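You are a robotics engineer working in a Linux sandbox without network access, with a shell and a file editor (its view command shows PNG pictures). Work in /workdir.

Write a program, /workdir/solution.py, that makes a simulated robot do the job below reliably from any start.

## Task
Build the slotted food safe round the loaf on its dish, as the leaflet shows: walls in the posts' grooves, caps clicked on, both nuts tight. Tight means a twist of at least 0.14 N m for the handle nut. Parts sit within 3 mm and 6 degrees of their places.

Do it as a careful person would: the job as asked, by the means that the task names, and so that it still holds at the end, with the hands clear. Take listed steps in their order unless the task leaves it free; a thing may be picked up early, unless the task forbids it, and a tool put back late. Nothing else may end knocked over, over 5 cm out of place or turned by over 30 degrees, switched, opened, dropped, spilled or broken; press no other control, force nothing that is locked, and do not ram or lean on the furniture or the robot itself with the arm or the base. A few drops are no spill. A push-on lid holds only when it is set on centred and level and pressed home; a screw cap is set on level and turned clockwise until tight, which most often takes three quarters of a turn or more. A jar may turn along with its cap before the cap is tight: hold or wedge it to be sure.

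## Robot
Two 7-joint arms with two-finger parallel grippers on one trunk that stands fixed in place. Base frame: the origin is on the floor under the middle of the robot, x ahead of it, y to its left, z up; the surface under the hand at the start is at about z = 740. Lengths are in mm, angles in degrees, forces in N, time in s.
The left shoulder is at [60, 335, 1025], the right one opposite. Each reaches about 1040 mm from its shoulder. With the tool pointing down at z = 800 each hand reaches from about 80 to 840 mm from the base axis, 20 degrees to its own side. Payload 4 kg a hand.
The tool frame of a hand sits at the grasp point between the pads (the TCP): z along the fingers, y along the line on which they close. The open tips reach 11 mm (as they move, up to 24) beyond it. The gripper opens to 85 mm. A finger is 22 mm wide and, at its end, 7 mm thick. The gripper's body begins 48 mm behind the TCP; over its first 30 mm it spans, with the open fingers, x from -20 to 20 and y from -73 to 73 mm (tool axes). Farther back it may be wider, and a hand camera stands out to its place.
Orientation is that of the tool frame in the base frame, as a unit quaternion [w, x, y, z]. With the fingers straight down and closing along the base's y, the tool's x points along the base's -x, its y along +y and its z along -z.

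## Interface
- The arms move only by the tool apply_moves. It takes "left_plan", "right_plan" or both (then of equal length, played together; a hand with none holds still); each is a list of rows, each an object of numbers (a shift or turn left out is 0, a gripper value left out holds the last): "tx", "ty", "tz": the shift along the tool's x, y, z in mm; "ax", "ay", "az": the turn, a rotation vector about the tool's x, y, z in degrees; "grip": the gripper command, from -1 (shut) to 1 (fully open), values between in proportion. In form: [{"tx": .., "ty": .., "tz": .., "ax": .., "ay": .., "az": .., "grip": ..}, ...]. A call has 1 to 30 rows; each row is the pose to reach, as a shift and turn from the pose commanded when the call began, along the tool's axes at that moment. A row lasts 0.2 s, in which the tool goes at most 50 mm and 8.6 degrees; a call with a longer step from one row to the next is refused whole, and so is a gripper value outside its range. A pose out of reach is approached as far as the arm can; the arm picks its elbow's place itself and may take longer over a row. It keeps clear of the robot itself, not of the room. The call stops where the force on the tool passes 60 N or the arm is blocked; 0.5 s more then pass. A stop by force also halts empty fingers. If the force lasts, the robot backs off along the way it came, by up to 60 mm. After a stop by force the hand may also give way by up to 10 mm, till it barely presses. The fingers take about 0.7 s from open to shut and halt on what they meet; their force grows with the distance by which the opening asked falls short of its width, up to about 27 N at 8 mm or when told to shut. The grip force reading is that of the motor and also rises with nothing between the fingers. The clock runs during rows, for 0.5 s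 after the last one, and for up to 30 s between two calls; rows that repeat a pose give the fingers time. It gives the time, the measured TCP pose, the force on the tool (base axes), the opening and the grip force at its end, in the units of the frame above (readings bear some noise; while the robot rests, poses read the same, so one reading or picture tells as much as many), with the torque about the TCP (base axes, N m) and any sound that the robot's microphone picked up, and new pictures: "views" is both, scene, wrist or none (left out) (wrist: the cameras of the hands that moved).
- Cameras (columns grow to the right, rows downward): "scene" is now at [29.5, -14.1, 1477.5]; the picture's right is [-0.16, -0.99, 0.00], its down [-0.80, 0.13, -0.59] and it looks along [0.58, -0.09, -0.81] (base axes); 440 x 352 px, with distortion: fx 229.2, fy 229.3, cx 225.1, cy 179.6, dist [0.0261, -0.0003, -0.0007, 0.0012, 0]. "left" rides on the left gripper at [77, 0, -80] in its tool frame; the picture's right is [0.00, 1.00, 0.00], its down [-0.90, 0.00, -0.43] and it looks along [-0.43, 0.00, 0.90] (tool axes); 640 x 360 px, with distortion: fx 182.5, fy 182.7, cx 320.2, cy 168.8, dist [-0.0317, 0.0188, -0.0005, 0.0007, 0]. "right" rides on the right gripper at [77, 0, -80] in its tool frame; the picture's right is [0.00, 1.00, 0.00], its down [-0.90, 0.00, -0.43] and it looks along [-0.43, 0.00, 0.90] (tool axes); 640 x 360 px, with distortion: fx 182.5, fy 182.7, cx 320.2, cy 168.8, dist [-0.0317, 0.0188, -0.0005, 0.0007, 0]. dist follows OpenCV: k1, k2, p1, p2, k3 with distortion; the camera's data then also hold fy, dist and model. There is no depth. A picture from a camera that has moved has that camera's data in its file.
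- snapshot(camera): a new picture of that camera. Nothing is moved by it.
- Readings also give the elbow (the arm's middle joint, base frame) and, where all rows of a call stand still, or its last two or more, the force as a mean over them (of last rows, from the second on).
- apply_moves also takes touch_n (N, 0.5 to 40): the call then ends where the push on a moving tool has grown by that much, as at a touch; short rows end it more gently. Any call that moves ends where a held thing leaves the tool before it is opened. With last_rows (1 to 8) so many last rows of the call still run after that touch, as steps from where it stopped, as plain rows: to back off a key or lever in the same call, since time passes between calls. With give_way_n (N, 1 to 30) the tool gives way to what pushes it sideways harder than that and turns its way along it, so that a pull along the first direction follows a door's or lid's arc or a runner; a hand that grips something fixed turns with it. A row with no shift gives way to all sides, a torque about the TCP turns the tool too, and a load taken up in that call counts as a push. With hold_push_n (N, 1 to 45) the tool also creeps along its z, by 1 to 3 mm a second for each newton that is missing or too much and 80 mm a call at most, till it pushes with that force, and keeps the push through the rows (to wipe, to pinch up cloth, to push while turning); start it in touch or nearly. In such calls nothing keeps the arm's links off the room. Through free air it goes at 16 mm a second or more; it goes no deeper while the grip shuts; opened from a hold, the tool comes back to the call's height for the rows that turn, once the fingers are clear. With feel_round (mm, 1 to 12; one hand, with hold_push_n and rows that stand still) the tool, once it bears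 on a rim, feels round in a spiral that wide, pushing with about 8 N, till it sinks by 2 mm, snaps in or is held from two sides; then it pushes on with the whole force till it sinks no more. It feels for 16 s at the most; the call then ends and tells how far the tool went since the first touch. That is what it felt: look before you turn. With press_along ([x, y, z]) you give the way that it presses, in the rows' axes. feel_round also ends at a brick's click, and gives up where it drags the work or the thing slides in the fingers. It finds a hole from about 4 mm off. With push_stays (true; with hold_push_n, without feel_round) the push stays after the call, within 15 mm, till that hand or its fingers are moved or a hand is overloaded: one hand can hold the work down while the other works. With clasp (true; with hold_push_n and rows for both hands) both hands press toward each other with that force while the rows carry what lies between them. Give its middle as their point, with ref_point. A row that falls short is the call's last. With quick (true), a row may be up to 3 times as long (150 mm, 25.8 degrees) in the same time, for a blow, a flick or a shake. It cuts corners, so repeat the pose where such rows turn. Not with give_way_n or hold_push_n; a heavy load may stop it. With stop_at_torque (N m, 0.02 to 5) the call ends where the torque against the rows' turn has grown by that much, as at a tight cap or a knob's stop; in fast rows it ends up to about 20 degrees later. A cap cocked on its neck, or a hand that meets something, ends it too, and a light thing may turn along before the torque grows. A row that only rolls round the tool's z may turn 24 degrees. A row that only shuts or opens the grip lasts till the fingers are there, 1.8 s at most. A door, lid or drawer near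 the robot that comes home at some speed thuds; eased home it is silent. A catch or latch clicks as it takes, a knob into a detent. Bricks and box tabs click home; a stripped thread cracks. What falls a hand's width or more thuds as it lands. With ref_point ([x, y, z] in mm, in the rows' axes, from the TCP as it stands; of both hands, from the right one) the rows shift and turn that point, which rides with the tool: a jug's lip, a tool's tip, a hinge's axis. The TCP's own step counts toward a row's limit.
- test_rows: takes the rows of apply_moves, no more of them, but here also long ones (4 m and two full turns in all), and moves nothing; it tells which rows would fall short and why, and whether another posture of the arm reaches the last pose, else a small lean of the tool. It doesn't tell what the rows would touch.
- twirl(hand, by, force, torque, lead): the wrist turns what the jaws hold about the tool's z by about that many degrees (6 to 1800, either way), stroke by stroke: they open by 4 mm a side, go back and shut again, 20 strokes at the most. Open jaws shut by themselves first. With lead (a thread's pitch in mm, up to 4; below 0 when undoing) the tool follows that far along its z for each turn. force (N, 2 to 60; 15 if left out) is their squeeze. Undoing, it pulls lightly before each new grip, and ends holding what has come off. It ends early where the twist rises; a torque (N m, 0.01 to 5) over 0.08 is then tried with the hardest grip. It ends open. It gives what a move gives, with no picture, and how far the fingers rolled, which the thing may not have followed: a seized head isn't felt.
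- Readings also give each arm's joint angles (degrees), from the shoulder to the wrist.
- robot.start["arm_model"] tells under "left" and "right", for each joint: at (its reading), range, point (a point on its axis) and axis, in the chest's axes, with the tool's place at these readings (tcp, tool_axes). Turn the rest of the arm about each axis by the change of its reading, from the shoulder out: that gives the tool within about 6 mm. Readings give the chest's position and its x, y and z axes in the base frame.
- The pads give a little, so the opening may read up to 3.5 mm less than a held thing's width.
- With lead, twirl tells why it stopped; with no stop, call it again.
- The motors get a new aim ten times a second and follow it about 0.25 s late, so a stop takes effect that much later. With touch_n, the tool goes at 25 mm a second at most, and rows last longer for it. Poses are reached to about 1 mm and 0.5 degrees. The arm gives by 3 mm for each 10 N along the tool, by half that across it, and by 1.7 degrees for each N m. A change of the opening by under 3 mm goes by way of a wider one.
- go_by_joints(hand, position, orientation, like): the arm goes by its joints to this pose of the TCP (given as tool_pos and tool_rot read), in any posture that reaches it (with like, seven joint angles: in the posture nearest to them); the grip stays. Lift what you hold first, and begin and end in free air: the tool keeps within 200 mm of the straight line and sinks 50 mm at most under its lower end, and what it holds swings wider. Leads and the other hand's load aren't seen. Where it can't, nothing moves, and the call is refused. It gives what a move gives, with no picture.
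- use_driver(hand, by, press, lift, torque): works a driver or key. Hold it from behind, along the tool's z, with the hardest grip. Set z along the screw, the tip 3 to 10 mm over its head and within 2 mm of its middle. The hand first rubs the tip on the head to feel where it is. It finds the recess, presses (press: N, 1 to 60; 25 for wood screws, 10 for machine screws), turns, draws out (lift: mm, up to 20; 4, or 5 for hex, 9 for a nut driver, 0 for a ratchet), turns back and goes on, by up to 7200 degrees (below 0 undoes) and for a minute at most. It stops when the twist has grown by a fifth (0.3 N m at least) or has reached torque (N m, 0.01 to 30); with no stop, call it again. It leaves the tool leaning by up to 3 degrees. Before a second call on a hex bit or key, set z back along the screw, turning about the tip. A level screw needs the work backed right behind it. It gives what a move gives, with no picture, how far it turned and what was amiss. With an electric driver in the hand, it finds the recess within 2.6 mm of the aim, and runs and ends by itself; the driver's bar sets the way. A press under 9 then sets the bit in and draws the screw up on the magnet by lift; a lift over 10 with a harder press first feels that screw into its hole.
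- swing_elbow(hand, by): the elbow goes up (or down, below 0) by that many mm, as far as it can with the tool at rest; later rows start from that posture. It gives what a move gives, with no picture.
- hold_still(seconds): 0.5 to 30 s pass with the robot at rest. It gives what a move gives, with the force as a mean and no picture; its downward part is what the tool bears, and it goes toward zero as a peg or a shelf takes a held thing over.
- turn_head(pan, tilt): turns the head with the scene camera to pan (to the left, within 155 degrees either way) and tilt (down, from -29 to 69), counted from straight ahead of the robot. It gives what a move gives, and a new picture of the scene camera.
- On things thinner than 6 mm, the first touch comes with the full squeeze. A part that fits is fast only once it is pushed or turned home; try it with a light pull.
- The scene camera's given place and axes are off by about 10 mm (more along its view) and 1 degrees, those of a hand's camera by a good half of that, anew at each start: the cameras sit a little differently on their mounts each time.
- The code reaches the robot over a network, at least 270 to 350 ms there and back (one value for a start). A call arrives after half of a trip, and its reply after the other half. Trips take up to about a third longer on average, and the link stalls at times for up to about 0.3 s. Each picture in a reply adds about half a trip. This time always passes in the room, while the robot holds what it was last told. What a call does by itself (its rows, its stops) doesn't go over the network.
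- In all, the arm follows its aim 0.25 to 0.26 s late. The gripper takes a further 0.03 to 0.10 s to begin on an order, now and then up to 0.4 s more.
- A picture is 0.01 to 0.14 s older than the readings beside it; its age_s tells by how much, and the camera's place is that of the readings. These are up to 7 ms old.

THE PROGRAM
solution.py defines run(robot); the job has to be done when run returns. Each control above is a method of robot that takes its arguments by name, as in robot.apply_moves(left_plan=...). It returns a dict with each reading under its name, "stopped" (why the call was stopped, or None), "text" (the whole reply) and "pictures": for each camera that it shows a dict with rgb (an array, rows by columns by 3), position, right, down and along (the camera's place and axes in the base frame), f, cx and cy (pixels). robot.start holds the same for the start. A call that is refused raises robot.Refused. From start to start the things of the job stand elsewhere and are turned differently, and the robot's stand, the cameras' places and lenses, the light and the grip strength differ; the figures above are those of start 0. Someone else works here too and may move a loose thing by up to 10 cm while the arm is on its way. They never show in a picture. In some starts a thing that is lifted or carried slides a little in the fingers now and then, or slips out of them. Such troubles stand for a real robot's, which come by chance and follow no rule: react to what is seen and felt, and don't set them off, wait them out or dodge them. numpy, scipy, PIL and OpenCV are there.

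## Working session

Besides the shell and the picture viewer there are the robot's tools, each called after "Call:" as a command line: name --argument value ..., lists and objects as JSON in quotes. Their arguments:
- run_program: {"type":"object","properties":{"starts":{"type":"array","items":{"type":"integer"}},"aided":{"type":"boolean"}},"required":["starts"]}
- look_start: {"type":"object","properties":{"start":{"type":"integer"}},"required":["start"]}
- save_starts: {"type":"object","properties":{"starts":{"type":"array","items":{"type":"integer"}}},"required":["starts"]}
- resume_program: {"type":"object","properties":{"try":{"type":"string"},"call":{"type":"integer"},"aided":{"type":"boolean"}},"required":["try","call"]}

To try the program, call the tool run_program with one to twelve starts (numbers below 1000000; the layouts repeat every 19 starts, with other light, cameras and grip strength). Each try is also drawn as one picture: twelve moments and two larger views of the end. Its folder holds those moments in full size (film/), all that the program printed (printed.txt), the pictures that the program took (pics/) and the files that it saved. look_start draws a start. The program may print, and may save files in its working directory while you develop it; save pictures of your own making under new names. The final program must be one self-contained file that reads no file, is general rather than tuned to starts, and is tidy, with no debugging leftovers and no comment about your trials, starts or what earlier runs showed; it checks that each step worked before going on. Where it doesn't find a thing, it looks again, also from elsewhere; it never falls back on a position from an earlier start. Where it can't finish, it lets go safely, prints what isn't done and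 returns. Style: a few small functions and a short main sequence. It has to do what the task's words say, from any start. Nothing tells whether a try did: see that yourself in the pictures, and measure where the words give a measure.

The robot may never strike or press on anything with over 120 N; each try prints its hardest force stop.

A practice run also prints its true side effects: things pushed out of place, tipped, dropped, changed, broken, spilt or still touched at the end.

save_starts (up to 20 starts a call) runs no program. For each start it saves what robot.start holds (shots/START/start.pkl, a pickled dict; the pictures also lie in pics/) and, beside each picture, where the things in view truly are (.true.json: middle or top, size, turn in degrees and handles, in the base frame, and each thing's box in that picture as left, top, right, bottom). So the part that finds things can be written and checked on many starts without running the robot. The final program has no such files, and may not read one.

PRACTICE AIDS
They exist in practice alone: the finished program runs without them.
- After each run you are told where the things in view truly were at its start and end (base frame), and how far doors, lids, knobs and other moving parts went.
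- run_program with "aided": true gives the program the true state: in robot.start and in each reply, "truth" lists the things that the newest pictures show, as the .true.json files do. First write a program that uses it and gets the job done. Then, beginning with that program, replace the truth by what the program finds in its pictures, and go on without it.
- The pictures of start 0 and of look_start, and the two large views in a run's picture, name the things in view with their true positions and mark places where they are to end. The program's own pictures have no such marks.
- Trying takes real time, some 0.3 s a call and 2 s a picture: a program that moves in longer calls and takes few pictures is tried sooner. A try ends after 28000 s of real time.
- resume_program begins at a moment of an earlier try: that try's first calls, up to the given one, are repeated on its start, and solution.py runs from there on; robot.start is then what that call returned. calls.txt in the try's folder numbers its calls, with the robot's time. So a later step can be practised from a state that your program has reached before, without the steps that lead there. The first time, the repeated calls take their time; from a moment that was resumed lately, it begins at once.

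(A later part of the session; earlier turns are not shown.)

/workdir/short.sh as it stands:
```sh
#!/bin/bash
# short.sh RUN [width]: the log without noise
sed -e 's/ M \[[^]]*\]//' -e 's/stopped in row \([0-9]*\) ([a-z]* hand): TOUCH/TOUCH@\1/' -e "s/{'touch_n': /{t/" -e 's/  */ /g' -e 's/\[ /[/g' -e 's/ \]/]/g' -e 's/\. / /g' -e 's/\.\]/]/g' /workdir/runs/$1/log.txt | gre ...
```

```bash
cd /workdir; cat /tmp/t29.txt; ./short.sh 019_start120 200 | sed -e "s/'press_along.*}/}/" -e 's/ F \[[^]]*\]//' | cut -c1-130 | head -150
```

```text
0 17 base 1 0.4/0 Traceback (most recent call last):
  File "/workdir/dev/t29.py", line 14, in <module>
    p=min(new,key=lambda p:gap(p.at,o.at)); e.append((gap(p.at,o.at),abs(wrap(yaw_of(p.at)-yaw_of(o.at),k.period)) if k.period else 0))
ValueError: min() iterable argument is empty
#133 t324 go_by r [646.6 3.2 884.8] op 33.10 0.10 
#134 t325 go_by l [327.8 600.9 1028] op 16.80 0.00 
SIGHT wall left 0.31 [502.3 269.7 750.1]
#135 t331 apply r 24 [327.7 -601.8 1027.7] op 33.10 0.10 e [-1.8 -1.9 -2.3] 0.3
#136 t335 apply l 17 [503.2 271.3 877.5] op 15.90 0.10 e [-2.9 1.2 -1.5] 0.3
 fit wall share 0.97 106 shift [0.4 0.3 -0] turn [0 -0.2 0] at [502.7 270 750.1] yaw 89.94
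 VS wall [0.4 -0 0 -0.1 2.4 3] base None
TAKE wall left 0.00 grip 0.00 [502.7 270 750.1] tilt 2.36 lean 2.36 -> [0 75 12 0 0 -0] lean 0.00
#138 t339 apply l 10 {t6} [506.7 270.4 833.4] op 15.90 0.10 e [0.6 -0 -0.6] 0.2
#139 t340 apply l 1 [506.2 270.4 833.7] op 3.10 17.70 e [0.1 -0 -0.3] 0.3
#140 t342 apply l 3 [507.4 270 875] op 3.10 18.00 e [1.3 -0.4 1] 0.1
#141 t346 apply l 15 [502.5 -68.6 959.4] op 3.10 18.60 e [4.6 1.6 -1.3] 0.1
 fit wall share 0.98 105 shift [0 0.4 -0.6] turn [0.2 -0 0] at [502.2 -68.3 875.5] yaw 89.51
 fit base share 0.88 186 shift [-0 -0.5 0] turn [0 0 0.2] at [572.9 -71.8 750] yaw 89.70
#143 t348 apply l 6 {t3} [497.3 -71.1 937.3] op 3.10 18.50 e [-0.6 -0 -0.9] 0.4
 VS wall [0.2 -0.5 -0.5 -0.5 0.2 0] base None
 off [-0.63 -0.04]
#144 t353 apply l 20 {t2.5} [498.5 -70.8 923.5] op 3.10 18.30 e [0.6 0.3 -1.2] 0.4
#145 t359 apply l 23 {t6} [498.8 -72.2 845.8] op 3.10 18.00 TOUCH@22 e [0.9 -1.1 -0] 0.3
HEIGHT -0.38 off [0.87 -1.14]
#146 t360 apply l 4 [499.7 -70.2 889.1] op 16.00 0.20 e [1.8 0.9 -1.7] 0.3
 fit base share 0.97 222 shift [-0.1 -0.1 0] turn [0 0 -0] at [572.8 -71.9 750] yaw 89.68
 fit wall share 0.85 124 shift [0.4 -0 -0.5] turn [0 0.1 -0.2] at [498.2 -71.5 761.5] yaw 89.47
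 VS wall [-0.2 0.5 0 -0.3 0 0] base None
#148 t362 go_by l [499.7 -70.2 888.7] op 16.00 0.00 
== CK 148 wall wall 59 cpu 2
SIGHT wall left 0.09 [457.4 269.8 750.1]
#149 t366 apply l 13 [462.5 270.2 878.6] op 16.00 0.10 e [1.4 -0.1 -0.4] 0.2
 fit wall share 1.00 160 shift [-0 0.1 0] turn [-0 0 -0] at [457.4 270 750.1] yaw 89.97
 VS wall [0.3 -0 0 -0 2.6 3] base None
TAKE wall left 0.09 grip 0.00 [457.4 270 750.1] tilt 2.55 lean 2.55 -> [75 0 12 0 0 90] lean 0.00
#151 t370 apply l 10 {t6} [461.3 271.4 833] op 16.00 0.10 e [0.2 1 -1] 0.2
#152 t371 apply l 1 [461 271.3 833.2] op 3.20 18.30 e [-0.1 0.9 -0.8] 0.3
#153 t372 apply l 3 [460.2 270.8 874] op 3.20 18.50 e [-0.9 0.4 -0] 0.2
#154 t377 apply l 18 [573 4 958.1] op 3.20 18.00 e [0.6 0.4 -2.1] 0.3
 fit wall share 0.90 107 shift [0.2 -0 -0.5] turn [0 0 0] at [574.6 3.6 874.2] yaw 179.61
 fit base share 0.97 156 shift [0.4 0.4 0] turn [0 0 0.1] at [573.2 -71.5 750] yaw 89.74
#156 t380 apply l 6 {t3} [572.2 4.3 938.2] op 3.20 18.30 e [-0.2 0.3 0.5] 0.3
 VS wall [0.4 -0.4 -0.8 -0.4 0.4 0] base None
 off [-0.18 0.3]
#157 t385 apply l 20 {t2.5} [572 4.5 924] op 3.20 17.90 e [-0.4 0.5 -0.2] 0.3
#158 t390 apply l 23 {t6} [573 4.1 845.6] op 3.20 18.00 TOUCH@22 e [0.6 0.1 -0] 0.2
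HEIGHT -0.11 off [0.62 0.1]
#159 t392 apply l 4 [572.1 5 892.1] op 16.00 0.10 e [-0.3 1 1.5] 0.2
 fit base share 0.99 185 shift [-0.5 0.5 0] turn [0 0 -0] at [572.7 -71 750] yaw 89.70
 fit wall share 0.98 124 shift [0 -0.4 0.2] turn [0.2 -0 -0.1] at [573.1 3.6 762.2] yaw 179.62
 VS wall [0.1 0 0 -0.3 0 0] base None
#161 t394 go_by l [572.1 5.2 892.5] op 16.00 0.10 
== CK 161 wall wall 116 cpu 2
SIGHT wall left 0.53 [412.7 269.7 750.1]
#162 t398 apply l 16 [415 265.8 877.9] op 16.00 0.10 e [-1.1 -0.4 -0.6] 0.3
 fit wall share 0.93 108 shift [-0.7 0.1 0] turn [-0 0.5 -0] at [412 269.8 750.1] yaw 89.98
 VS wall [0.1 -0.2 0 -0 2.8 3] base None
TAKE wall left 0.51 grip 0.40 [412 269.8 750.1] tilt 2.84 lean 20.18 -> [-75 0 12 0 0 90] lean 20.00
#164 t402 apply l 9 [417 267.2 879.3] op 16.00 0.00 e [0.9 0.9 0.8] 0.1
#165 t405 apply l 11 {t6} [416.2 266.2 832.7] op 16.00 0.10 e [0.1 -0.1 -0.8] 0.2
#166 t406 apply l 1 [416.2 266.1 833] op 2.60 18.10 e [0.1 -0.2 -0.5] 0.2
#167 t408 apply l 3 [415.6 265.6 874] op 2.60 17.90 e [-0.5 -0.7 0.5] 0.1
#168 t413 apply l 20 [568.7 -145.7 958.4] op 2.60 18.10 e [0.6 -0.1 -1.6] 0.2
 fit wall share 0.81 118 shift [0.6 -0 -2.2] turn [-0 -0.8 -0] at [573.4 -146.2 872.5] yaw 179.55
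 fit base share 0.69 71 shift [-0.1 -0.8 0] turn [0 0 -0.1] at [572.6 -71.8 750] yaw 89.61
 fit base share 0.66 71 shift [0.1 -0.9 0] turn [0 0 -0.1] at [572.8 -71.8 750] yaw 89.60
#170 t416 apply l 6 {t3} [568.9 -146.6 939.5] op 2.60 18.10 e [0.2 -0.3 0.1] 0.2
 VS wall [-0.4 -0.2 0.5 -0.5 1 1] base None
 off [0.24 -0.26]
#171 t420 apply l 20 {t2.5} [568.3 -145.9 926.9] op 2.60 18.60 e [-0.4 0.4 1] 0.1
#172 t426 apply l 23 {t6} [568.3 -145.7 848.5] op 2.60 18.60 TOUCH@22 e [-0.4 0.6 -0] 0.3
HEIGHT 1.07 off [-0.36 0.64]
#173 t428 apply l 4 [567.9 -146.8 891.9] op 16.00 0.10 e [-0.8 -0.5 -1.6] 0.2
 fit base share 0.73 115 shift [-0.1 0.3 0] turn [0 0 0] at [572.5 -71.4 750] yaw 89.63
 fit base share 0.88 104 shift [0.2 17 0] turn [0 0 -0] at [572.8 -54.7 750] yaw 89.56
 fit wall share 0.04 80 shift [-0 0.3 0.5] turn [-0.1 -0 1.5] at [572.2 -129.5 762.5] yaw -178.99
!! TROUBLE in put the wall is not in its place
LET_GO
#175 t430 apply l 5 [567.1 -147.9 944.3] op 22.00 0.00 e [-1.6 -1.6 0.8] 0.2
#176 t436 apply l 24 [330 599.3 1030] op 22.00 0.10 e [-0 -1.2 0.1] 0.1
#177 t442 apply r 19 [571.8 -55.9 1005.7] op 85.30 0.10 e [-0.4 -1.3 -4.3] 0.3
#179 t446 apply r 15 [569.5 -55.5 1005.9] op 85.30 0.10 e [-2.8 -0.9 -4.1] 0.2
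#181 t453 apply r 25 [570.9 -55.5 1005] op 85.30 0.10 e [-1.4 -0.9 -5] 0.3
 fit base share 0.73 337 shift [0.5 -0.9 0] turn [0 0 -0] at [573.2 -55.6 750] yaw 89.55
 fit base share 0.73 338 shift [0.5 -1 0] turn [0 0 -0] at [573.3 -55.8 750] yaw 89.53
SIGHT wall right 0.38 [371.2 269.8 750]
#183 t458 apply r 16 [365.3 265.4 875.1] op 15.50 0.00 e [-4.4 -2.7 -3.9] 0.3
 fit wall share 1.00 110 shift [-3.7 0 -0] turn [0 3.4 -0.1] at [367.5 269.8 750] yaw 89.89
 VS wall [0.5 -0.2 0 -0.1 2.7 3] base None
TAKE wall right 0.30 grip 0.20 [367.5 269.8 750.1] tilt 2.70 lean 10.36 -> [-0 -75 12 0 0 180] lean 10.00
#185 t461 apply r 6 [367.9 264.7 874.8] op 15.50 0.10 e [-3.1 -3.4 -4.1] 0.5
#186 t464 apply r 10 {t6} [368.3 265.4 828.6] op 15.50 0.00 e [-2.7 -2.7 -5.3] 0.5
#187 t466 apply r 1 [368.7 265.4 828.7] op 3.30 17.90 e [-2.3 -2.7 -5.2] 0.6
#188 t467 apply r 3 [369.5 266.7 868.3] op 2.60 17.80 e [-1.5 -1.4 -5.6] 0.3
#189 t470 apply r 17 [513.2 96.8 968.8] op 0.00 19.00 stopped in row 10 (right hand): the held thing left the tool; the commanded 
!! TROUBLE in put the wall slipped out of the fingers
LET_GO
#190 t472 apply r 5 [509.1 101.2 1018.9] op 19.60 0.00 e [0 0 0] 0.0
#191 t473 go_by r [509.3 101.1 1018.2] op 19.60 0.10 
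#192 t476 apply r 9 [573.4 -57.2 1011] op 84.80 0.10 e [0.7 -1.8 1.1] 0.1
#194 t481 apply r 15 [572.8 -55.5 1010.2] op 84.80 0.20 e [0 -0 0.3] 0.2
#196 t488 apply r 25 [572.6 -55.6 1009.4] op 84.80 0.00 e [-0.1 -0.1 -0.5] 0.3
 fit base share 0.73 342 shift [-0.1 0.1 0] turn [0 0 0] at [573.1 -55.6 750] yaw 89.59
 fit base share 0.74 341 shift [-0.2 0.1 0] turn [0 0 0.1] at [573.1 -55.5 750] yaw 89.60
#198 t493 apply r 18 [330.1 -595.8 1029] op 84.80 0.10 e [0.6 4 -0.9] 0.1
#199 t498 apply l 19 [515 93.1 970.1] op 85.40 0.00 e [1.3 -4 1.3] 0.1
#201 t503 apply l 17 [515.5 96 970.1] op 85.40 0.00 e [1.8 -1.1 1.3] 0.2
#203 t511 apply l 30 [514.5 96.3 969.7] op 85.40 0.20 e [0.8 -0.8 0.9] 0.3
#204 t512 apply l 2 [514.7 96.4 969.7] op 85.40 0.00 e [1 -0.7 0.9] 0.2
 fit wall share 0.07 210 shift [-4.3 0.5 0] turn [0 -4 -2.8] at [389.4 -98.9 750] yaw 87.70
 fit wall share 0.07 379 shift [-1 -2.9 0] turn [0 -2 -0.4] at [392.7 53.6 750] yaw 90.08
 fit wall share 0.01 283 shift [-3 -5 0] turn [0 -4 0.3] at [390.7 273.6 750] yaw 90.79
#206 t518 apply l 18 [332 598 1031.7] op 85.40 0.10 e [2 -2.4 1.8] 0.2
#207 t522 apply r 13 [439.2 -423 1050.4] op 84.80 0.00 e [-0.1 0.9 0.5] 0.2
#209 t525 apply r 10 [447 -184.8 1050.4] op 84.80 0.10 e [0 0.5 0.6] 0.2
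#211 t529 apply r 10 [566.9 -94.5 941.4] op 84.80 0.00 e [-0.1 0.8 1.6] 0.2
#213 t533 apply r 15 [548.5 -142.5 930.6] op 84.80 0.00 e [-0.7 -1.2 0.9] 0.2
#215 t538 apply r 17 [595.3 -184.9 1050.2] op 84.80 0.00 e [-0.3 0.5 0.5] 0.3
#217 t542 apply r 11 [597 -438.1 1047.3] op 84.80 0.20 e [1.4 -2.7 -2.4] 0.3
#219 t547 apply r 14 [327.4 -599 1030.3] op 84.80 0.00 e [-2.1 0.9 0.6] 0.3
#220 t550 apply l 13 [441.9 313.7 1050.2] op 85.40 0.00 e [2.1 0.3 0.3] 0.3
#222 t554 apply l 10 [450.3 74.9 1051.9] op 85.40 0.00 e [2.8 0.1 2] 0.2
#224 t557 apply l 10 [567.7 -15.5 942.3] op 85.40 0.00 e [0.3 -0.3 2.4] 0.2
#226 t562 apply l 15 [550.6 31.6 932.6] op 85.40 0.10 e [0.9 0.9 2.7] 0.2
#228 t567 apply l 19 [596.3 73.3 1050.9] op 85.40 0.10 e [0.3 -1.6 1] 0.3
#230 t571 apply l 11 [599.1 323.4 1053.6] op 85.40 0.00 e [3.1 -1.5 3.7] 0.3
!! TROUBLE in bring a wall is nowhere to be seen
LET_GO
#232 t576 apply l 5 [596.5 323.7 1101.1] op 85.40 0.00 e [0.5 -1.2 1.2] 0.3
#233 t580 apply l 18 [330.3 598.7 1031.9] op 85.40 0.10 e [0.3 -1.8 1.9] 0.3
#234 t585 apply r 19 [575.3 -54.7 1007.8] op 84.80 0.10 e [2.7 0.8 -1.9] 0.3
#236 t590 apply r 15 [572.5 -55.7 1009.7] op 84.80 0.00 e [-0.1 -0.2 -0.1] 0.3
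#238 t596 apply r 25 [571.8 -55.3 1008.9] op 84.80 0.10 e [-0.8 0.2 -0.9] 0.1
 fit base share 0.74 338 shift [-0 0.1 0] turn [0 0 -0.1] at [573.1 -55.4 750] yaw 89.51
 fit base share 0.74 339 shift [-0 0.2 0] turn [0 0 -0.1] at [573.1 -55.4 750] yaw 89.50
#240 t602 apply r 18 [326 -597.1 1032.5] op 84.80 0.00 e [-3.6 2.8 2.7] 0.1
#241 t606 apply l 19 [514.2 93.3 971.3] op 85.40 0.20 e [0.5 -3.8 2.4] 0.1
#243 t611 apply l 15 [513.6 95.3 969.1] op 85.40 0.00 e [-0.1 -1.8 0.3] 0.3
#245 t618 apply l 28 [514.1 96.2 969.6] op 85.40 0.20 e [0.4 -0.9 0.8] 0.2
 fit wall share 0.10 206 shift [-5.2 0.7 0] turn [0 -2.1 -3.4] at [388.5 -98.8 750] yaw 87.06
 fit wall share 0.07 353 shift [-8.7 0.4 0] turn [-0 3.7 -1.3] at [383 55 750] yaw 89.20
 fit wall share 0.00 288 shift [-3.3 -2.8 0] turn [0 -4.6 1.2] at [390.4 275.8 750] yaw 91.75
#247 t624 apply l 18 [328.9 597.6 1033] op 85.40 0.10 e [-1.1 -2.9 3] 0.4
#248 t628 apply r 13 [439.3 -421.8 1049.5] op 84.80 0.00 e [-0 2.1 -0.3] 0.3
#250 t632 apply r 10 [448.7 -184.9 1050.7] op 84.80 0.00 e [1.8 0.4 1] 0.2
#252 t635 apply r 10 [568 -94.8 942.8] op 84.80 0.10 e [1.1 0.4 3] 0.2
#254 t640 apply r 15 [550.2 -140.9 929.7] op 84.80 0.00 e [1 0.2 -0.2] 0.2
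#256 t645 apply r 17 [594.7 -185.5 1050.1] op 84.80 0.10 e [-0.8 -0.2 0.2] 0.2
#258 t648 apply r 11 [594.9 -435.5 1047.9] op 84.80 0.00 e [-0.7 -0.2 -2.1] 0.2
#260 t653 apply r 14 [331.1 -598.4 1032] op 84.80 0.00 e [1.6 1.5 2] 0.3
#261 t656 apply l 13 [436 311.1 1052.2] op 85.40 0.10 e [-3.7 -2.5 2.2] 0.1
#263 t660 apply l 10 [448.1 71.6 1047.9] op 85.40 0.10 e [0.7 -3.4 -2.1] 0.5
#265 t664 apply l 10 [565.9 -16.6 940.9] op 85.40 0.10 e [-1.5 -1.5 0.9] 0.5
#267 t668 apply l 15 [549.8 29.8 930.9] op 85.40 0.10 e [0.2 -1 0.9] 0.2
```

```bash
cd /workdir; ./short.sh 019_start120 200 | sed -e "s/'press_along.*}/}/" -e 's/ F \[[^]]*\]//' -e 's/ op [0-9.]* [0-9.]*//' | cut -c1-120 | sed -n '165,330p' | grep -v -E 'apply . [0-9]+ \[' | cut -c1-110 | head -90; grep -h -B3 -A1 'left the tool' runs/01[1-4]*/log.txt | cut -c1-200
```

```text
 fit base share 0.50 114 shift [-0.4 -2 0] turn [0 0 0.1] at [572.7 -57.4 750] yaw 89.58
 fit base share 0.77 122 shift [-0.3 -14.3 0] turn [0 0 -0.2] at [572.8 -69.7 750] yaw 89.35
#282 t704 apply r 7 {t3} [573.7 -145 937.1] e [0.6 -0.4 0.1] 0.1
 VS wall [0.3 0.2 -11 0.3 1.3 0] base None
 off [0.56 -0.43]
#283 t708 apply r 20 {t2.5} [573 -143.8 924.2] e [-0.1 0.8 0.7] 0.1
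#284 t710 apply r 23 {t6} [573.1 -143.8 919] TOUCH@3 e [-0 0.8 0] 0.2
#285 t713 apply r 23 {t12} [574.9 -142.8 891.6] TOUCH@9 e [1.8 1.8 -0] 0.3
HEIGHT 46.65 off [1.76 1.77]
 fit wall share 0.90 103 shift [5.6 -0.1 -0.3] turn [-0 -1.9 -0] at [577.3 -145.2 865.8] yaw 179.30
 fit base share 0.91 103 shift [-0.1 -0.6 0] turn [0 0 0.1] at [572.7 -70.3 750] yaw 89.48
#288 t717 apply r 4 {t3} [569.8 -145.3 938.1] e [-0.6 -0.2 0.8] 0.1
 VS wall [7.9 -0.3 -15.2 0.3 2 25] base None
 off [-0.58 -0.16]
#289 t722 apply r 20 {t2.5} [570.7 -145.4 924.8] e [0.3 -0.3 1] 0.1
#290 t725 apply r 23 {t6} [570.5 -144.4 898.5] TOUCH@8 e [0.1 0.7 0] 0.5
#291 t726 apply r 18 {t12} [572.3 -144.2 893.6] TOUCH@4 e [1.9 0.9 0] 0.6
HEIGHT 48.33 off [1.92 0.94]
 fit wall share 0.87 102 shift [0.4 -0 -1.1] turn [0 0.6 -0] at [571.6 -145.9 861.2] yaw 179.54
 fit base share 0.87 110 shift [0 -0.2 0] turn [0 0 0.2] at [572.7 -70.6 750] yaw 89.65
#294 t731 apply r 3 {t3} [569.5 -145.7 936.6] e [0.1 -0.3 -1.8] 0.4
 VS wall [9.1 0.2 -9.8 0.5 0.7 30] base None
 off [0.07 -0.27]
#295 t736 apply r 20 {t2.5} [569.9 -145.2 924.9] e [0.5 0.2 0] 0.4
#296 t738 apply r 23 {t6} [570.2 -144.3 894.3] TOUCH@8 e [0.8 1.1 0] 0.5
#297 t740 apply r 17 {t12} [570.5 -144.6 892] TOUCH@4 e [1.1 0.8 -0] 0.6
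HEIGHT 45.62 off [1.07 0.83]
 fit wall share 0.87 101 shift [-0.9 0 -0.9] turn [0 0.8 0] at [572.6 -146.1 864.3] yaw 179.74
 fit base share 0.86 106 shift [-0.6 -1 0] turn [0 0 0.5] at [572 -71.6 750] yaw 90.18
#300 t744 apply r 4 {t3} [568.7 -146.8 940.3] e [-0.5 -0.4 0.9] 0.3
 VS wall [9.1 -0.1 -11.7 -0.3 0.7 32] base None
 off [-0.53 -0.37]
#301 t749 apply r 20 {t2.5} [569.7 -146.8 927.3] e [0.5 -0.4 1.4] 0.3
#302 t752 apply r 23 {t6} [570.6 -145 891.7] TOUCH@10 e [1.4 1.4 0] 0.5
#303 t754 apply r 17 {t12} [570 -145.2 891.1] TOUCH@4 e [0.8 1.2 0] 0.7
HEIGHT 43.75 off [0.77 1.23]
!! TROUBLE in put the wall does not go in
SET_DOWN [576.2 -143.9 750.1]
#306 t759 apply r 2 {t3} [572.1 -148.2 887.5] TOUCH@2 e [-1.1 0.4 7.2] 0.3
#307 t760 apply r 20 {t2.5} [572.1 -148.3 887.9] TOUCH@1 e [-1.1 0.3 7.6] 0.5
#308 t764 apply r 30 {t2.5} [572.5 -148.8 891.2] TOUCH@15 e [-0.7 0 0.8] 0.2
#309 t768 apply r 30 {t2.5} [573.5 -148.5 888.1] TOUCH@13 e [0.3 -1.2 -0] 0.1
#310 t770 apply r 30 {t2.5} [571.9 -149.3 891.3] TOUCH@4 e [-0.1 -0.1 0.7] 0.8
#311 t773 apply r 30 {t2.5} [573.9 -148.8 890.9] TOUCH@10 e [-0.5 -0.8 -0] 0.1
#312 t776 apply r 30 {t2.5} [571.6 -148.6 888.7] TOUCH@12 e [-0.4 -0.7 -0] 0.1
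#313 t778 apply r 30 {t2.5} [574.1 -150.2 888.4] TOUCH@8 e [-0.3 -1 -0] 0.1
#314 t781 apply r 30 {t2.5} [572.8 -150.3 888.1] TOUCH@9 e [-0.4 0.8 -0] 0.2
#315 t784 apply r 30 {t2.5} [573.5 -146.8 887.7] TOUCH@9 e [0.3 -0.7 0] 0.4
#316 t786 apply r 30 {t2.5} [570.6 -149 890] TOUCH@7 e [-0.3 -0.4 -0] 0.1
#317 t789 apply r 30 {t2.5} [574.6 -149.2 888.4] TOUCH@11 e [-0.9 -0.6 0] 0.1
HEIGHT 53.07 off [1.41 -0.62]
LET_GO
 fit base share 0.96 242 shift [0.2 -2.6 0] turn [0 0 1.3] at [572.3 -74.1 750] yaw 91.53
SIGHT wall right 0.11 [576.2 -143.9 802.2]
 fit wall share 0.78 153 shift [1.3 -0.5 -0] turn [-0.1 -0.1 1.6] at [577.5 -144.4 802.2] yaw -178.98
 fit wall share 0.78 153 shift [-0 -0.5 -0] turn [-0.1 -0.1 1.6] at [576.2 -144.4 802.2] yaw -178.98
 VS wall [10.5 0.3 -12.9 0 3.1 35] base None
TAKE wall right 0.00 grip 0.00 [577.5 -144.4 802.2] tilt 3.14 lean 3.14 -> [-75 0 12 0 0 90] lean 0.00
#328 t817 apply r 11 {t6} [576.3 -149.5 885.4] e [-0.8 -0.6 -0.9] 0.3
 fit wall share 0.84 99 shift [-2.6 -0.1 -0.6] turn [-0 1.5 -0] at [570.4 -149.5 875.8] yaw -178.45
 fit base share 0.88 106 shift [-0.1 0.1 0] turn [0 0 0.5] at [572.2 -74.1 750] yaw 92.01
#333 t825 apply r 6 {t3} [573.3 -149.6 937] e [-0.8 -0.7 -1.4] 0.1
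 VS wall [8.4 0.6 -13.2 -0.5 1.4 35] base None
 off [-0.77 -0.68]
#334 t830 apply r 20 {t2.5} [573.7 -149 925] e [-0.4 -0.1 0.1] 0.1
#335 t833 apply r 23 {t6} [573.7 -146.8 888.2] TOUCH@9 e [-0.4 2.1 -0] 0.5
#336 t835 apply r 15 {t12} [575 -148.3 885.3] TOUCH@4 e [0.9 0.6 0] 0.7
HEIGHT 38.93 off [0.93 0.62]
 fit wall share 0.88 97 shift [-0.9 -0 -0.7] turn [-0 0.6 -0] at [575.3 -149 862.5] yaw -177.99
 fit base share 0.88 103 shift [-0.7 -0.9 0] turn [0 0 0.4] at [571.5 -75 750] yaw 92.45
#339 t839 apply r 4 {t3} [574.1 -150.2 938.8] e [0.2 -0.4 -0.3] 0.3
 VS wall [8.6 0 -14.5 0 0.5 36] base None
 off [0.22 -0.36]
#340 t844 apply r 20 {t2.5} [574.1 -150.4 925.1] e [0.2 -0.6 -0.5] 0.3
#341 t847 apply r 23 {t6} [573.1 -148.9 887.4] TOUCH@10 e [-0.8 0.9 -0] 0.4
#342 t849 apply r 15 {t12} [575.1 -149.9 884.9] TOUCH@4 e [1.2 -0.1 0] 0.4
HEIGHT 37.80 off [1.22 -0.06]
 fit wall share 0.94 94 shift [-0.8 -0 -0.6] turn [-0 0.6 0] at [572.7 -151.2 865] yaw -177.64
 fit base share 0.89 104 shift [-0.5 -1.6 0] turn [0 0 0.7] at [570.9 -76.6 750] yaw 93.19
#345 t854 apply r 4 {t3} [573.9 -151.5 940.4] e [-0.3 -0.1 0.6] 0.3
 VS wall [9.1 -0.2 -16 0.4 0.6 37] base None
 off [-0.35 -0.07]
#346 t858 apply r 20 {t2.5} [574.6 -152 926.5] e [0.4 -0.6 0.2] 0.3
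#347 t861 apply r 23 {t6} [573.2 -152.1 892.3] TOUCH@9 e [-1 -0.7 -0] 0.3
#348 t864 apply r 17 {t12} [577.3 -150.8 864.2] TOUCH@9 e [3.1 0.6 0] 0.5
HEIGHT 16.41 off [3.05 0.63]
 fit wall share 0.96 91 shift [-6.4 -0.3 -0.4] turn [-0.2 3.2 0] at [572.7 -150.5 864.3] yaw -177.08
 fit base share 0.87 108 shift [-1.1 -1.4 0] turn [0 0 -0.2] at [569.9 -77.9 750] yaw 92.97
#351 t869 apply r 4 {t3} [577.5 -153.1 941] e [3 -0.4 0.6] 0.3
 VS wall [5.9 0.5 -19.7 -0.1 3 51] base None
#251 t533 apply l 3 {'touch_n': 6} [403.6 386.  767.9] F [0.2 0.1 0.3] M [-0.01  0.02 -0.01] op 30.00 0.10 
#252 t534 apply l 1  [403.7 386.  768. ] F [-0.3  0.4  0.6] M [ 0.    0.05 -0.04] op 17.10 38.80 
#253 t536 apply l 3  [405.  385.9 798.8] F [0.2 0.3 0.2] M [-0.04 -0.01  0.01] op 17.10 39.20 
#254 t540 apply l 23  [571.6  41.  923.5] F [-1.5 -1.2 -1.9] M [ 0.2  -0.12  0.03] op 0.00 31.60 stopped in row 20 (left hand): the held thing left the tool; the commanded pose is now the measured one
Traceback (most recent call last):
--
    ~~~~~~~~~~^^^^^^^^^^^^^^^^^^^^^^^^^^^^^^^^^^^^^^^^^^^^^^^^^^^^^^^^^^^^^
  File "solution.py", line 585, in travel
    raise Trouble(f'the {self.side} hand did not get through: {self.cell.state["stopped"]}')
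<run_path>.Trouble: the left hand did not get through: stopped in row 20 (left hand): the held thing left the tool; the commanded pose is now the measured one
```

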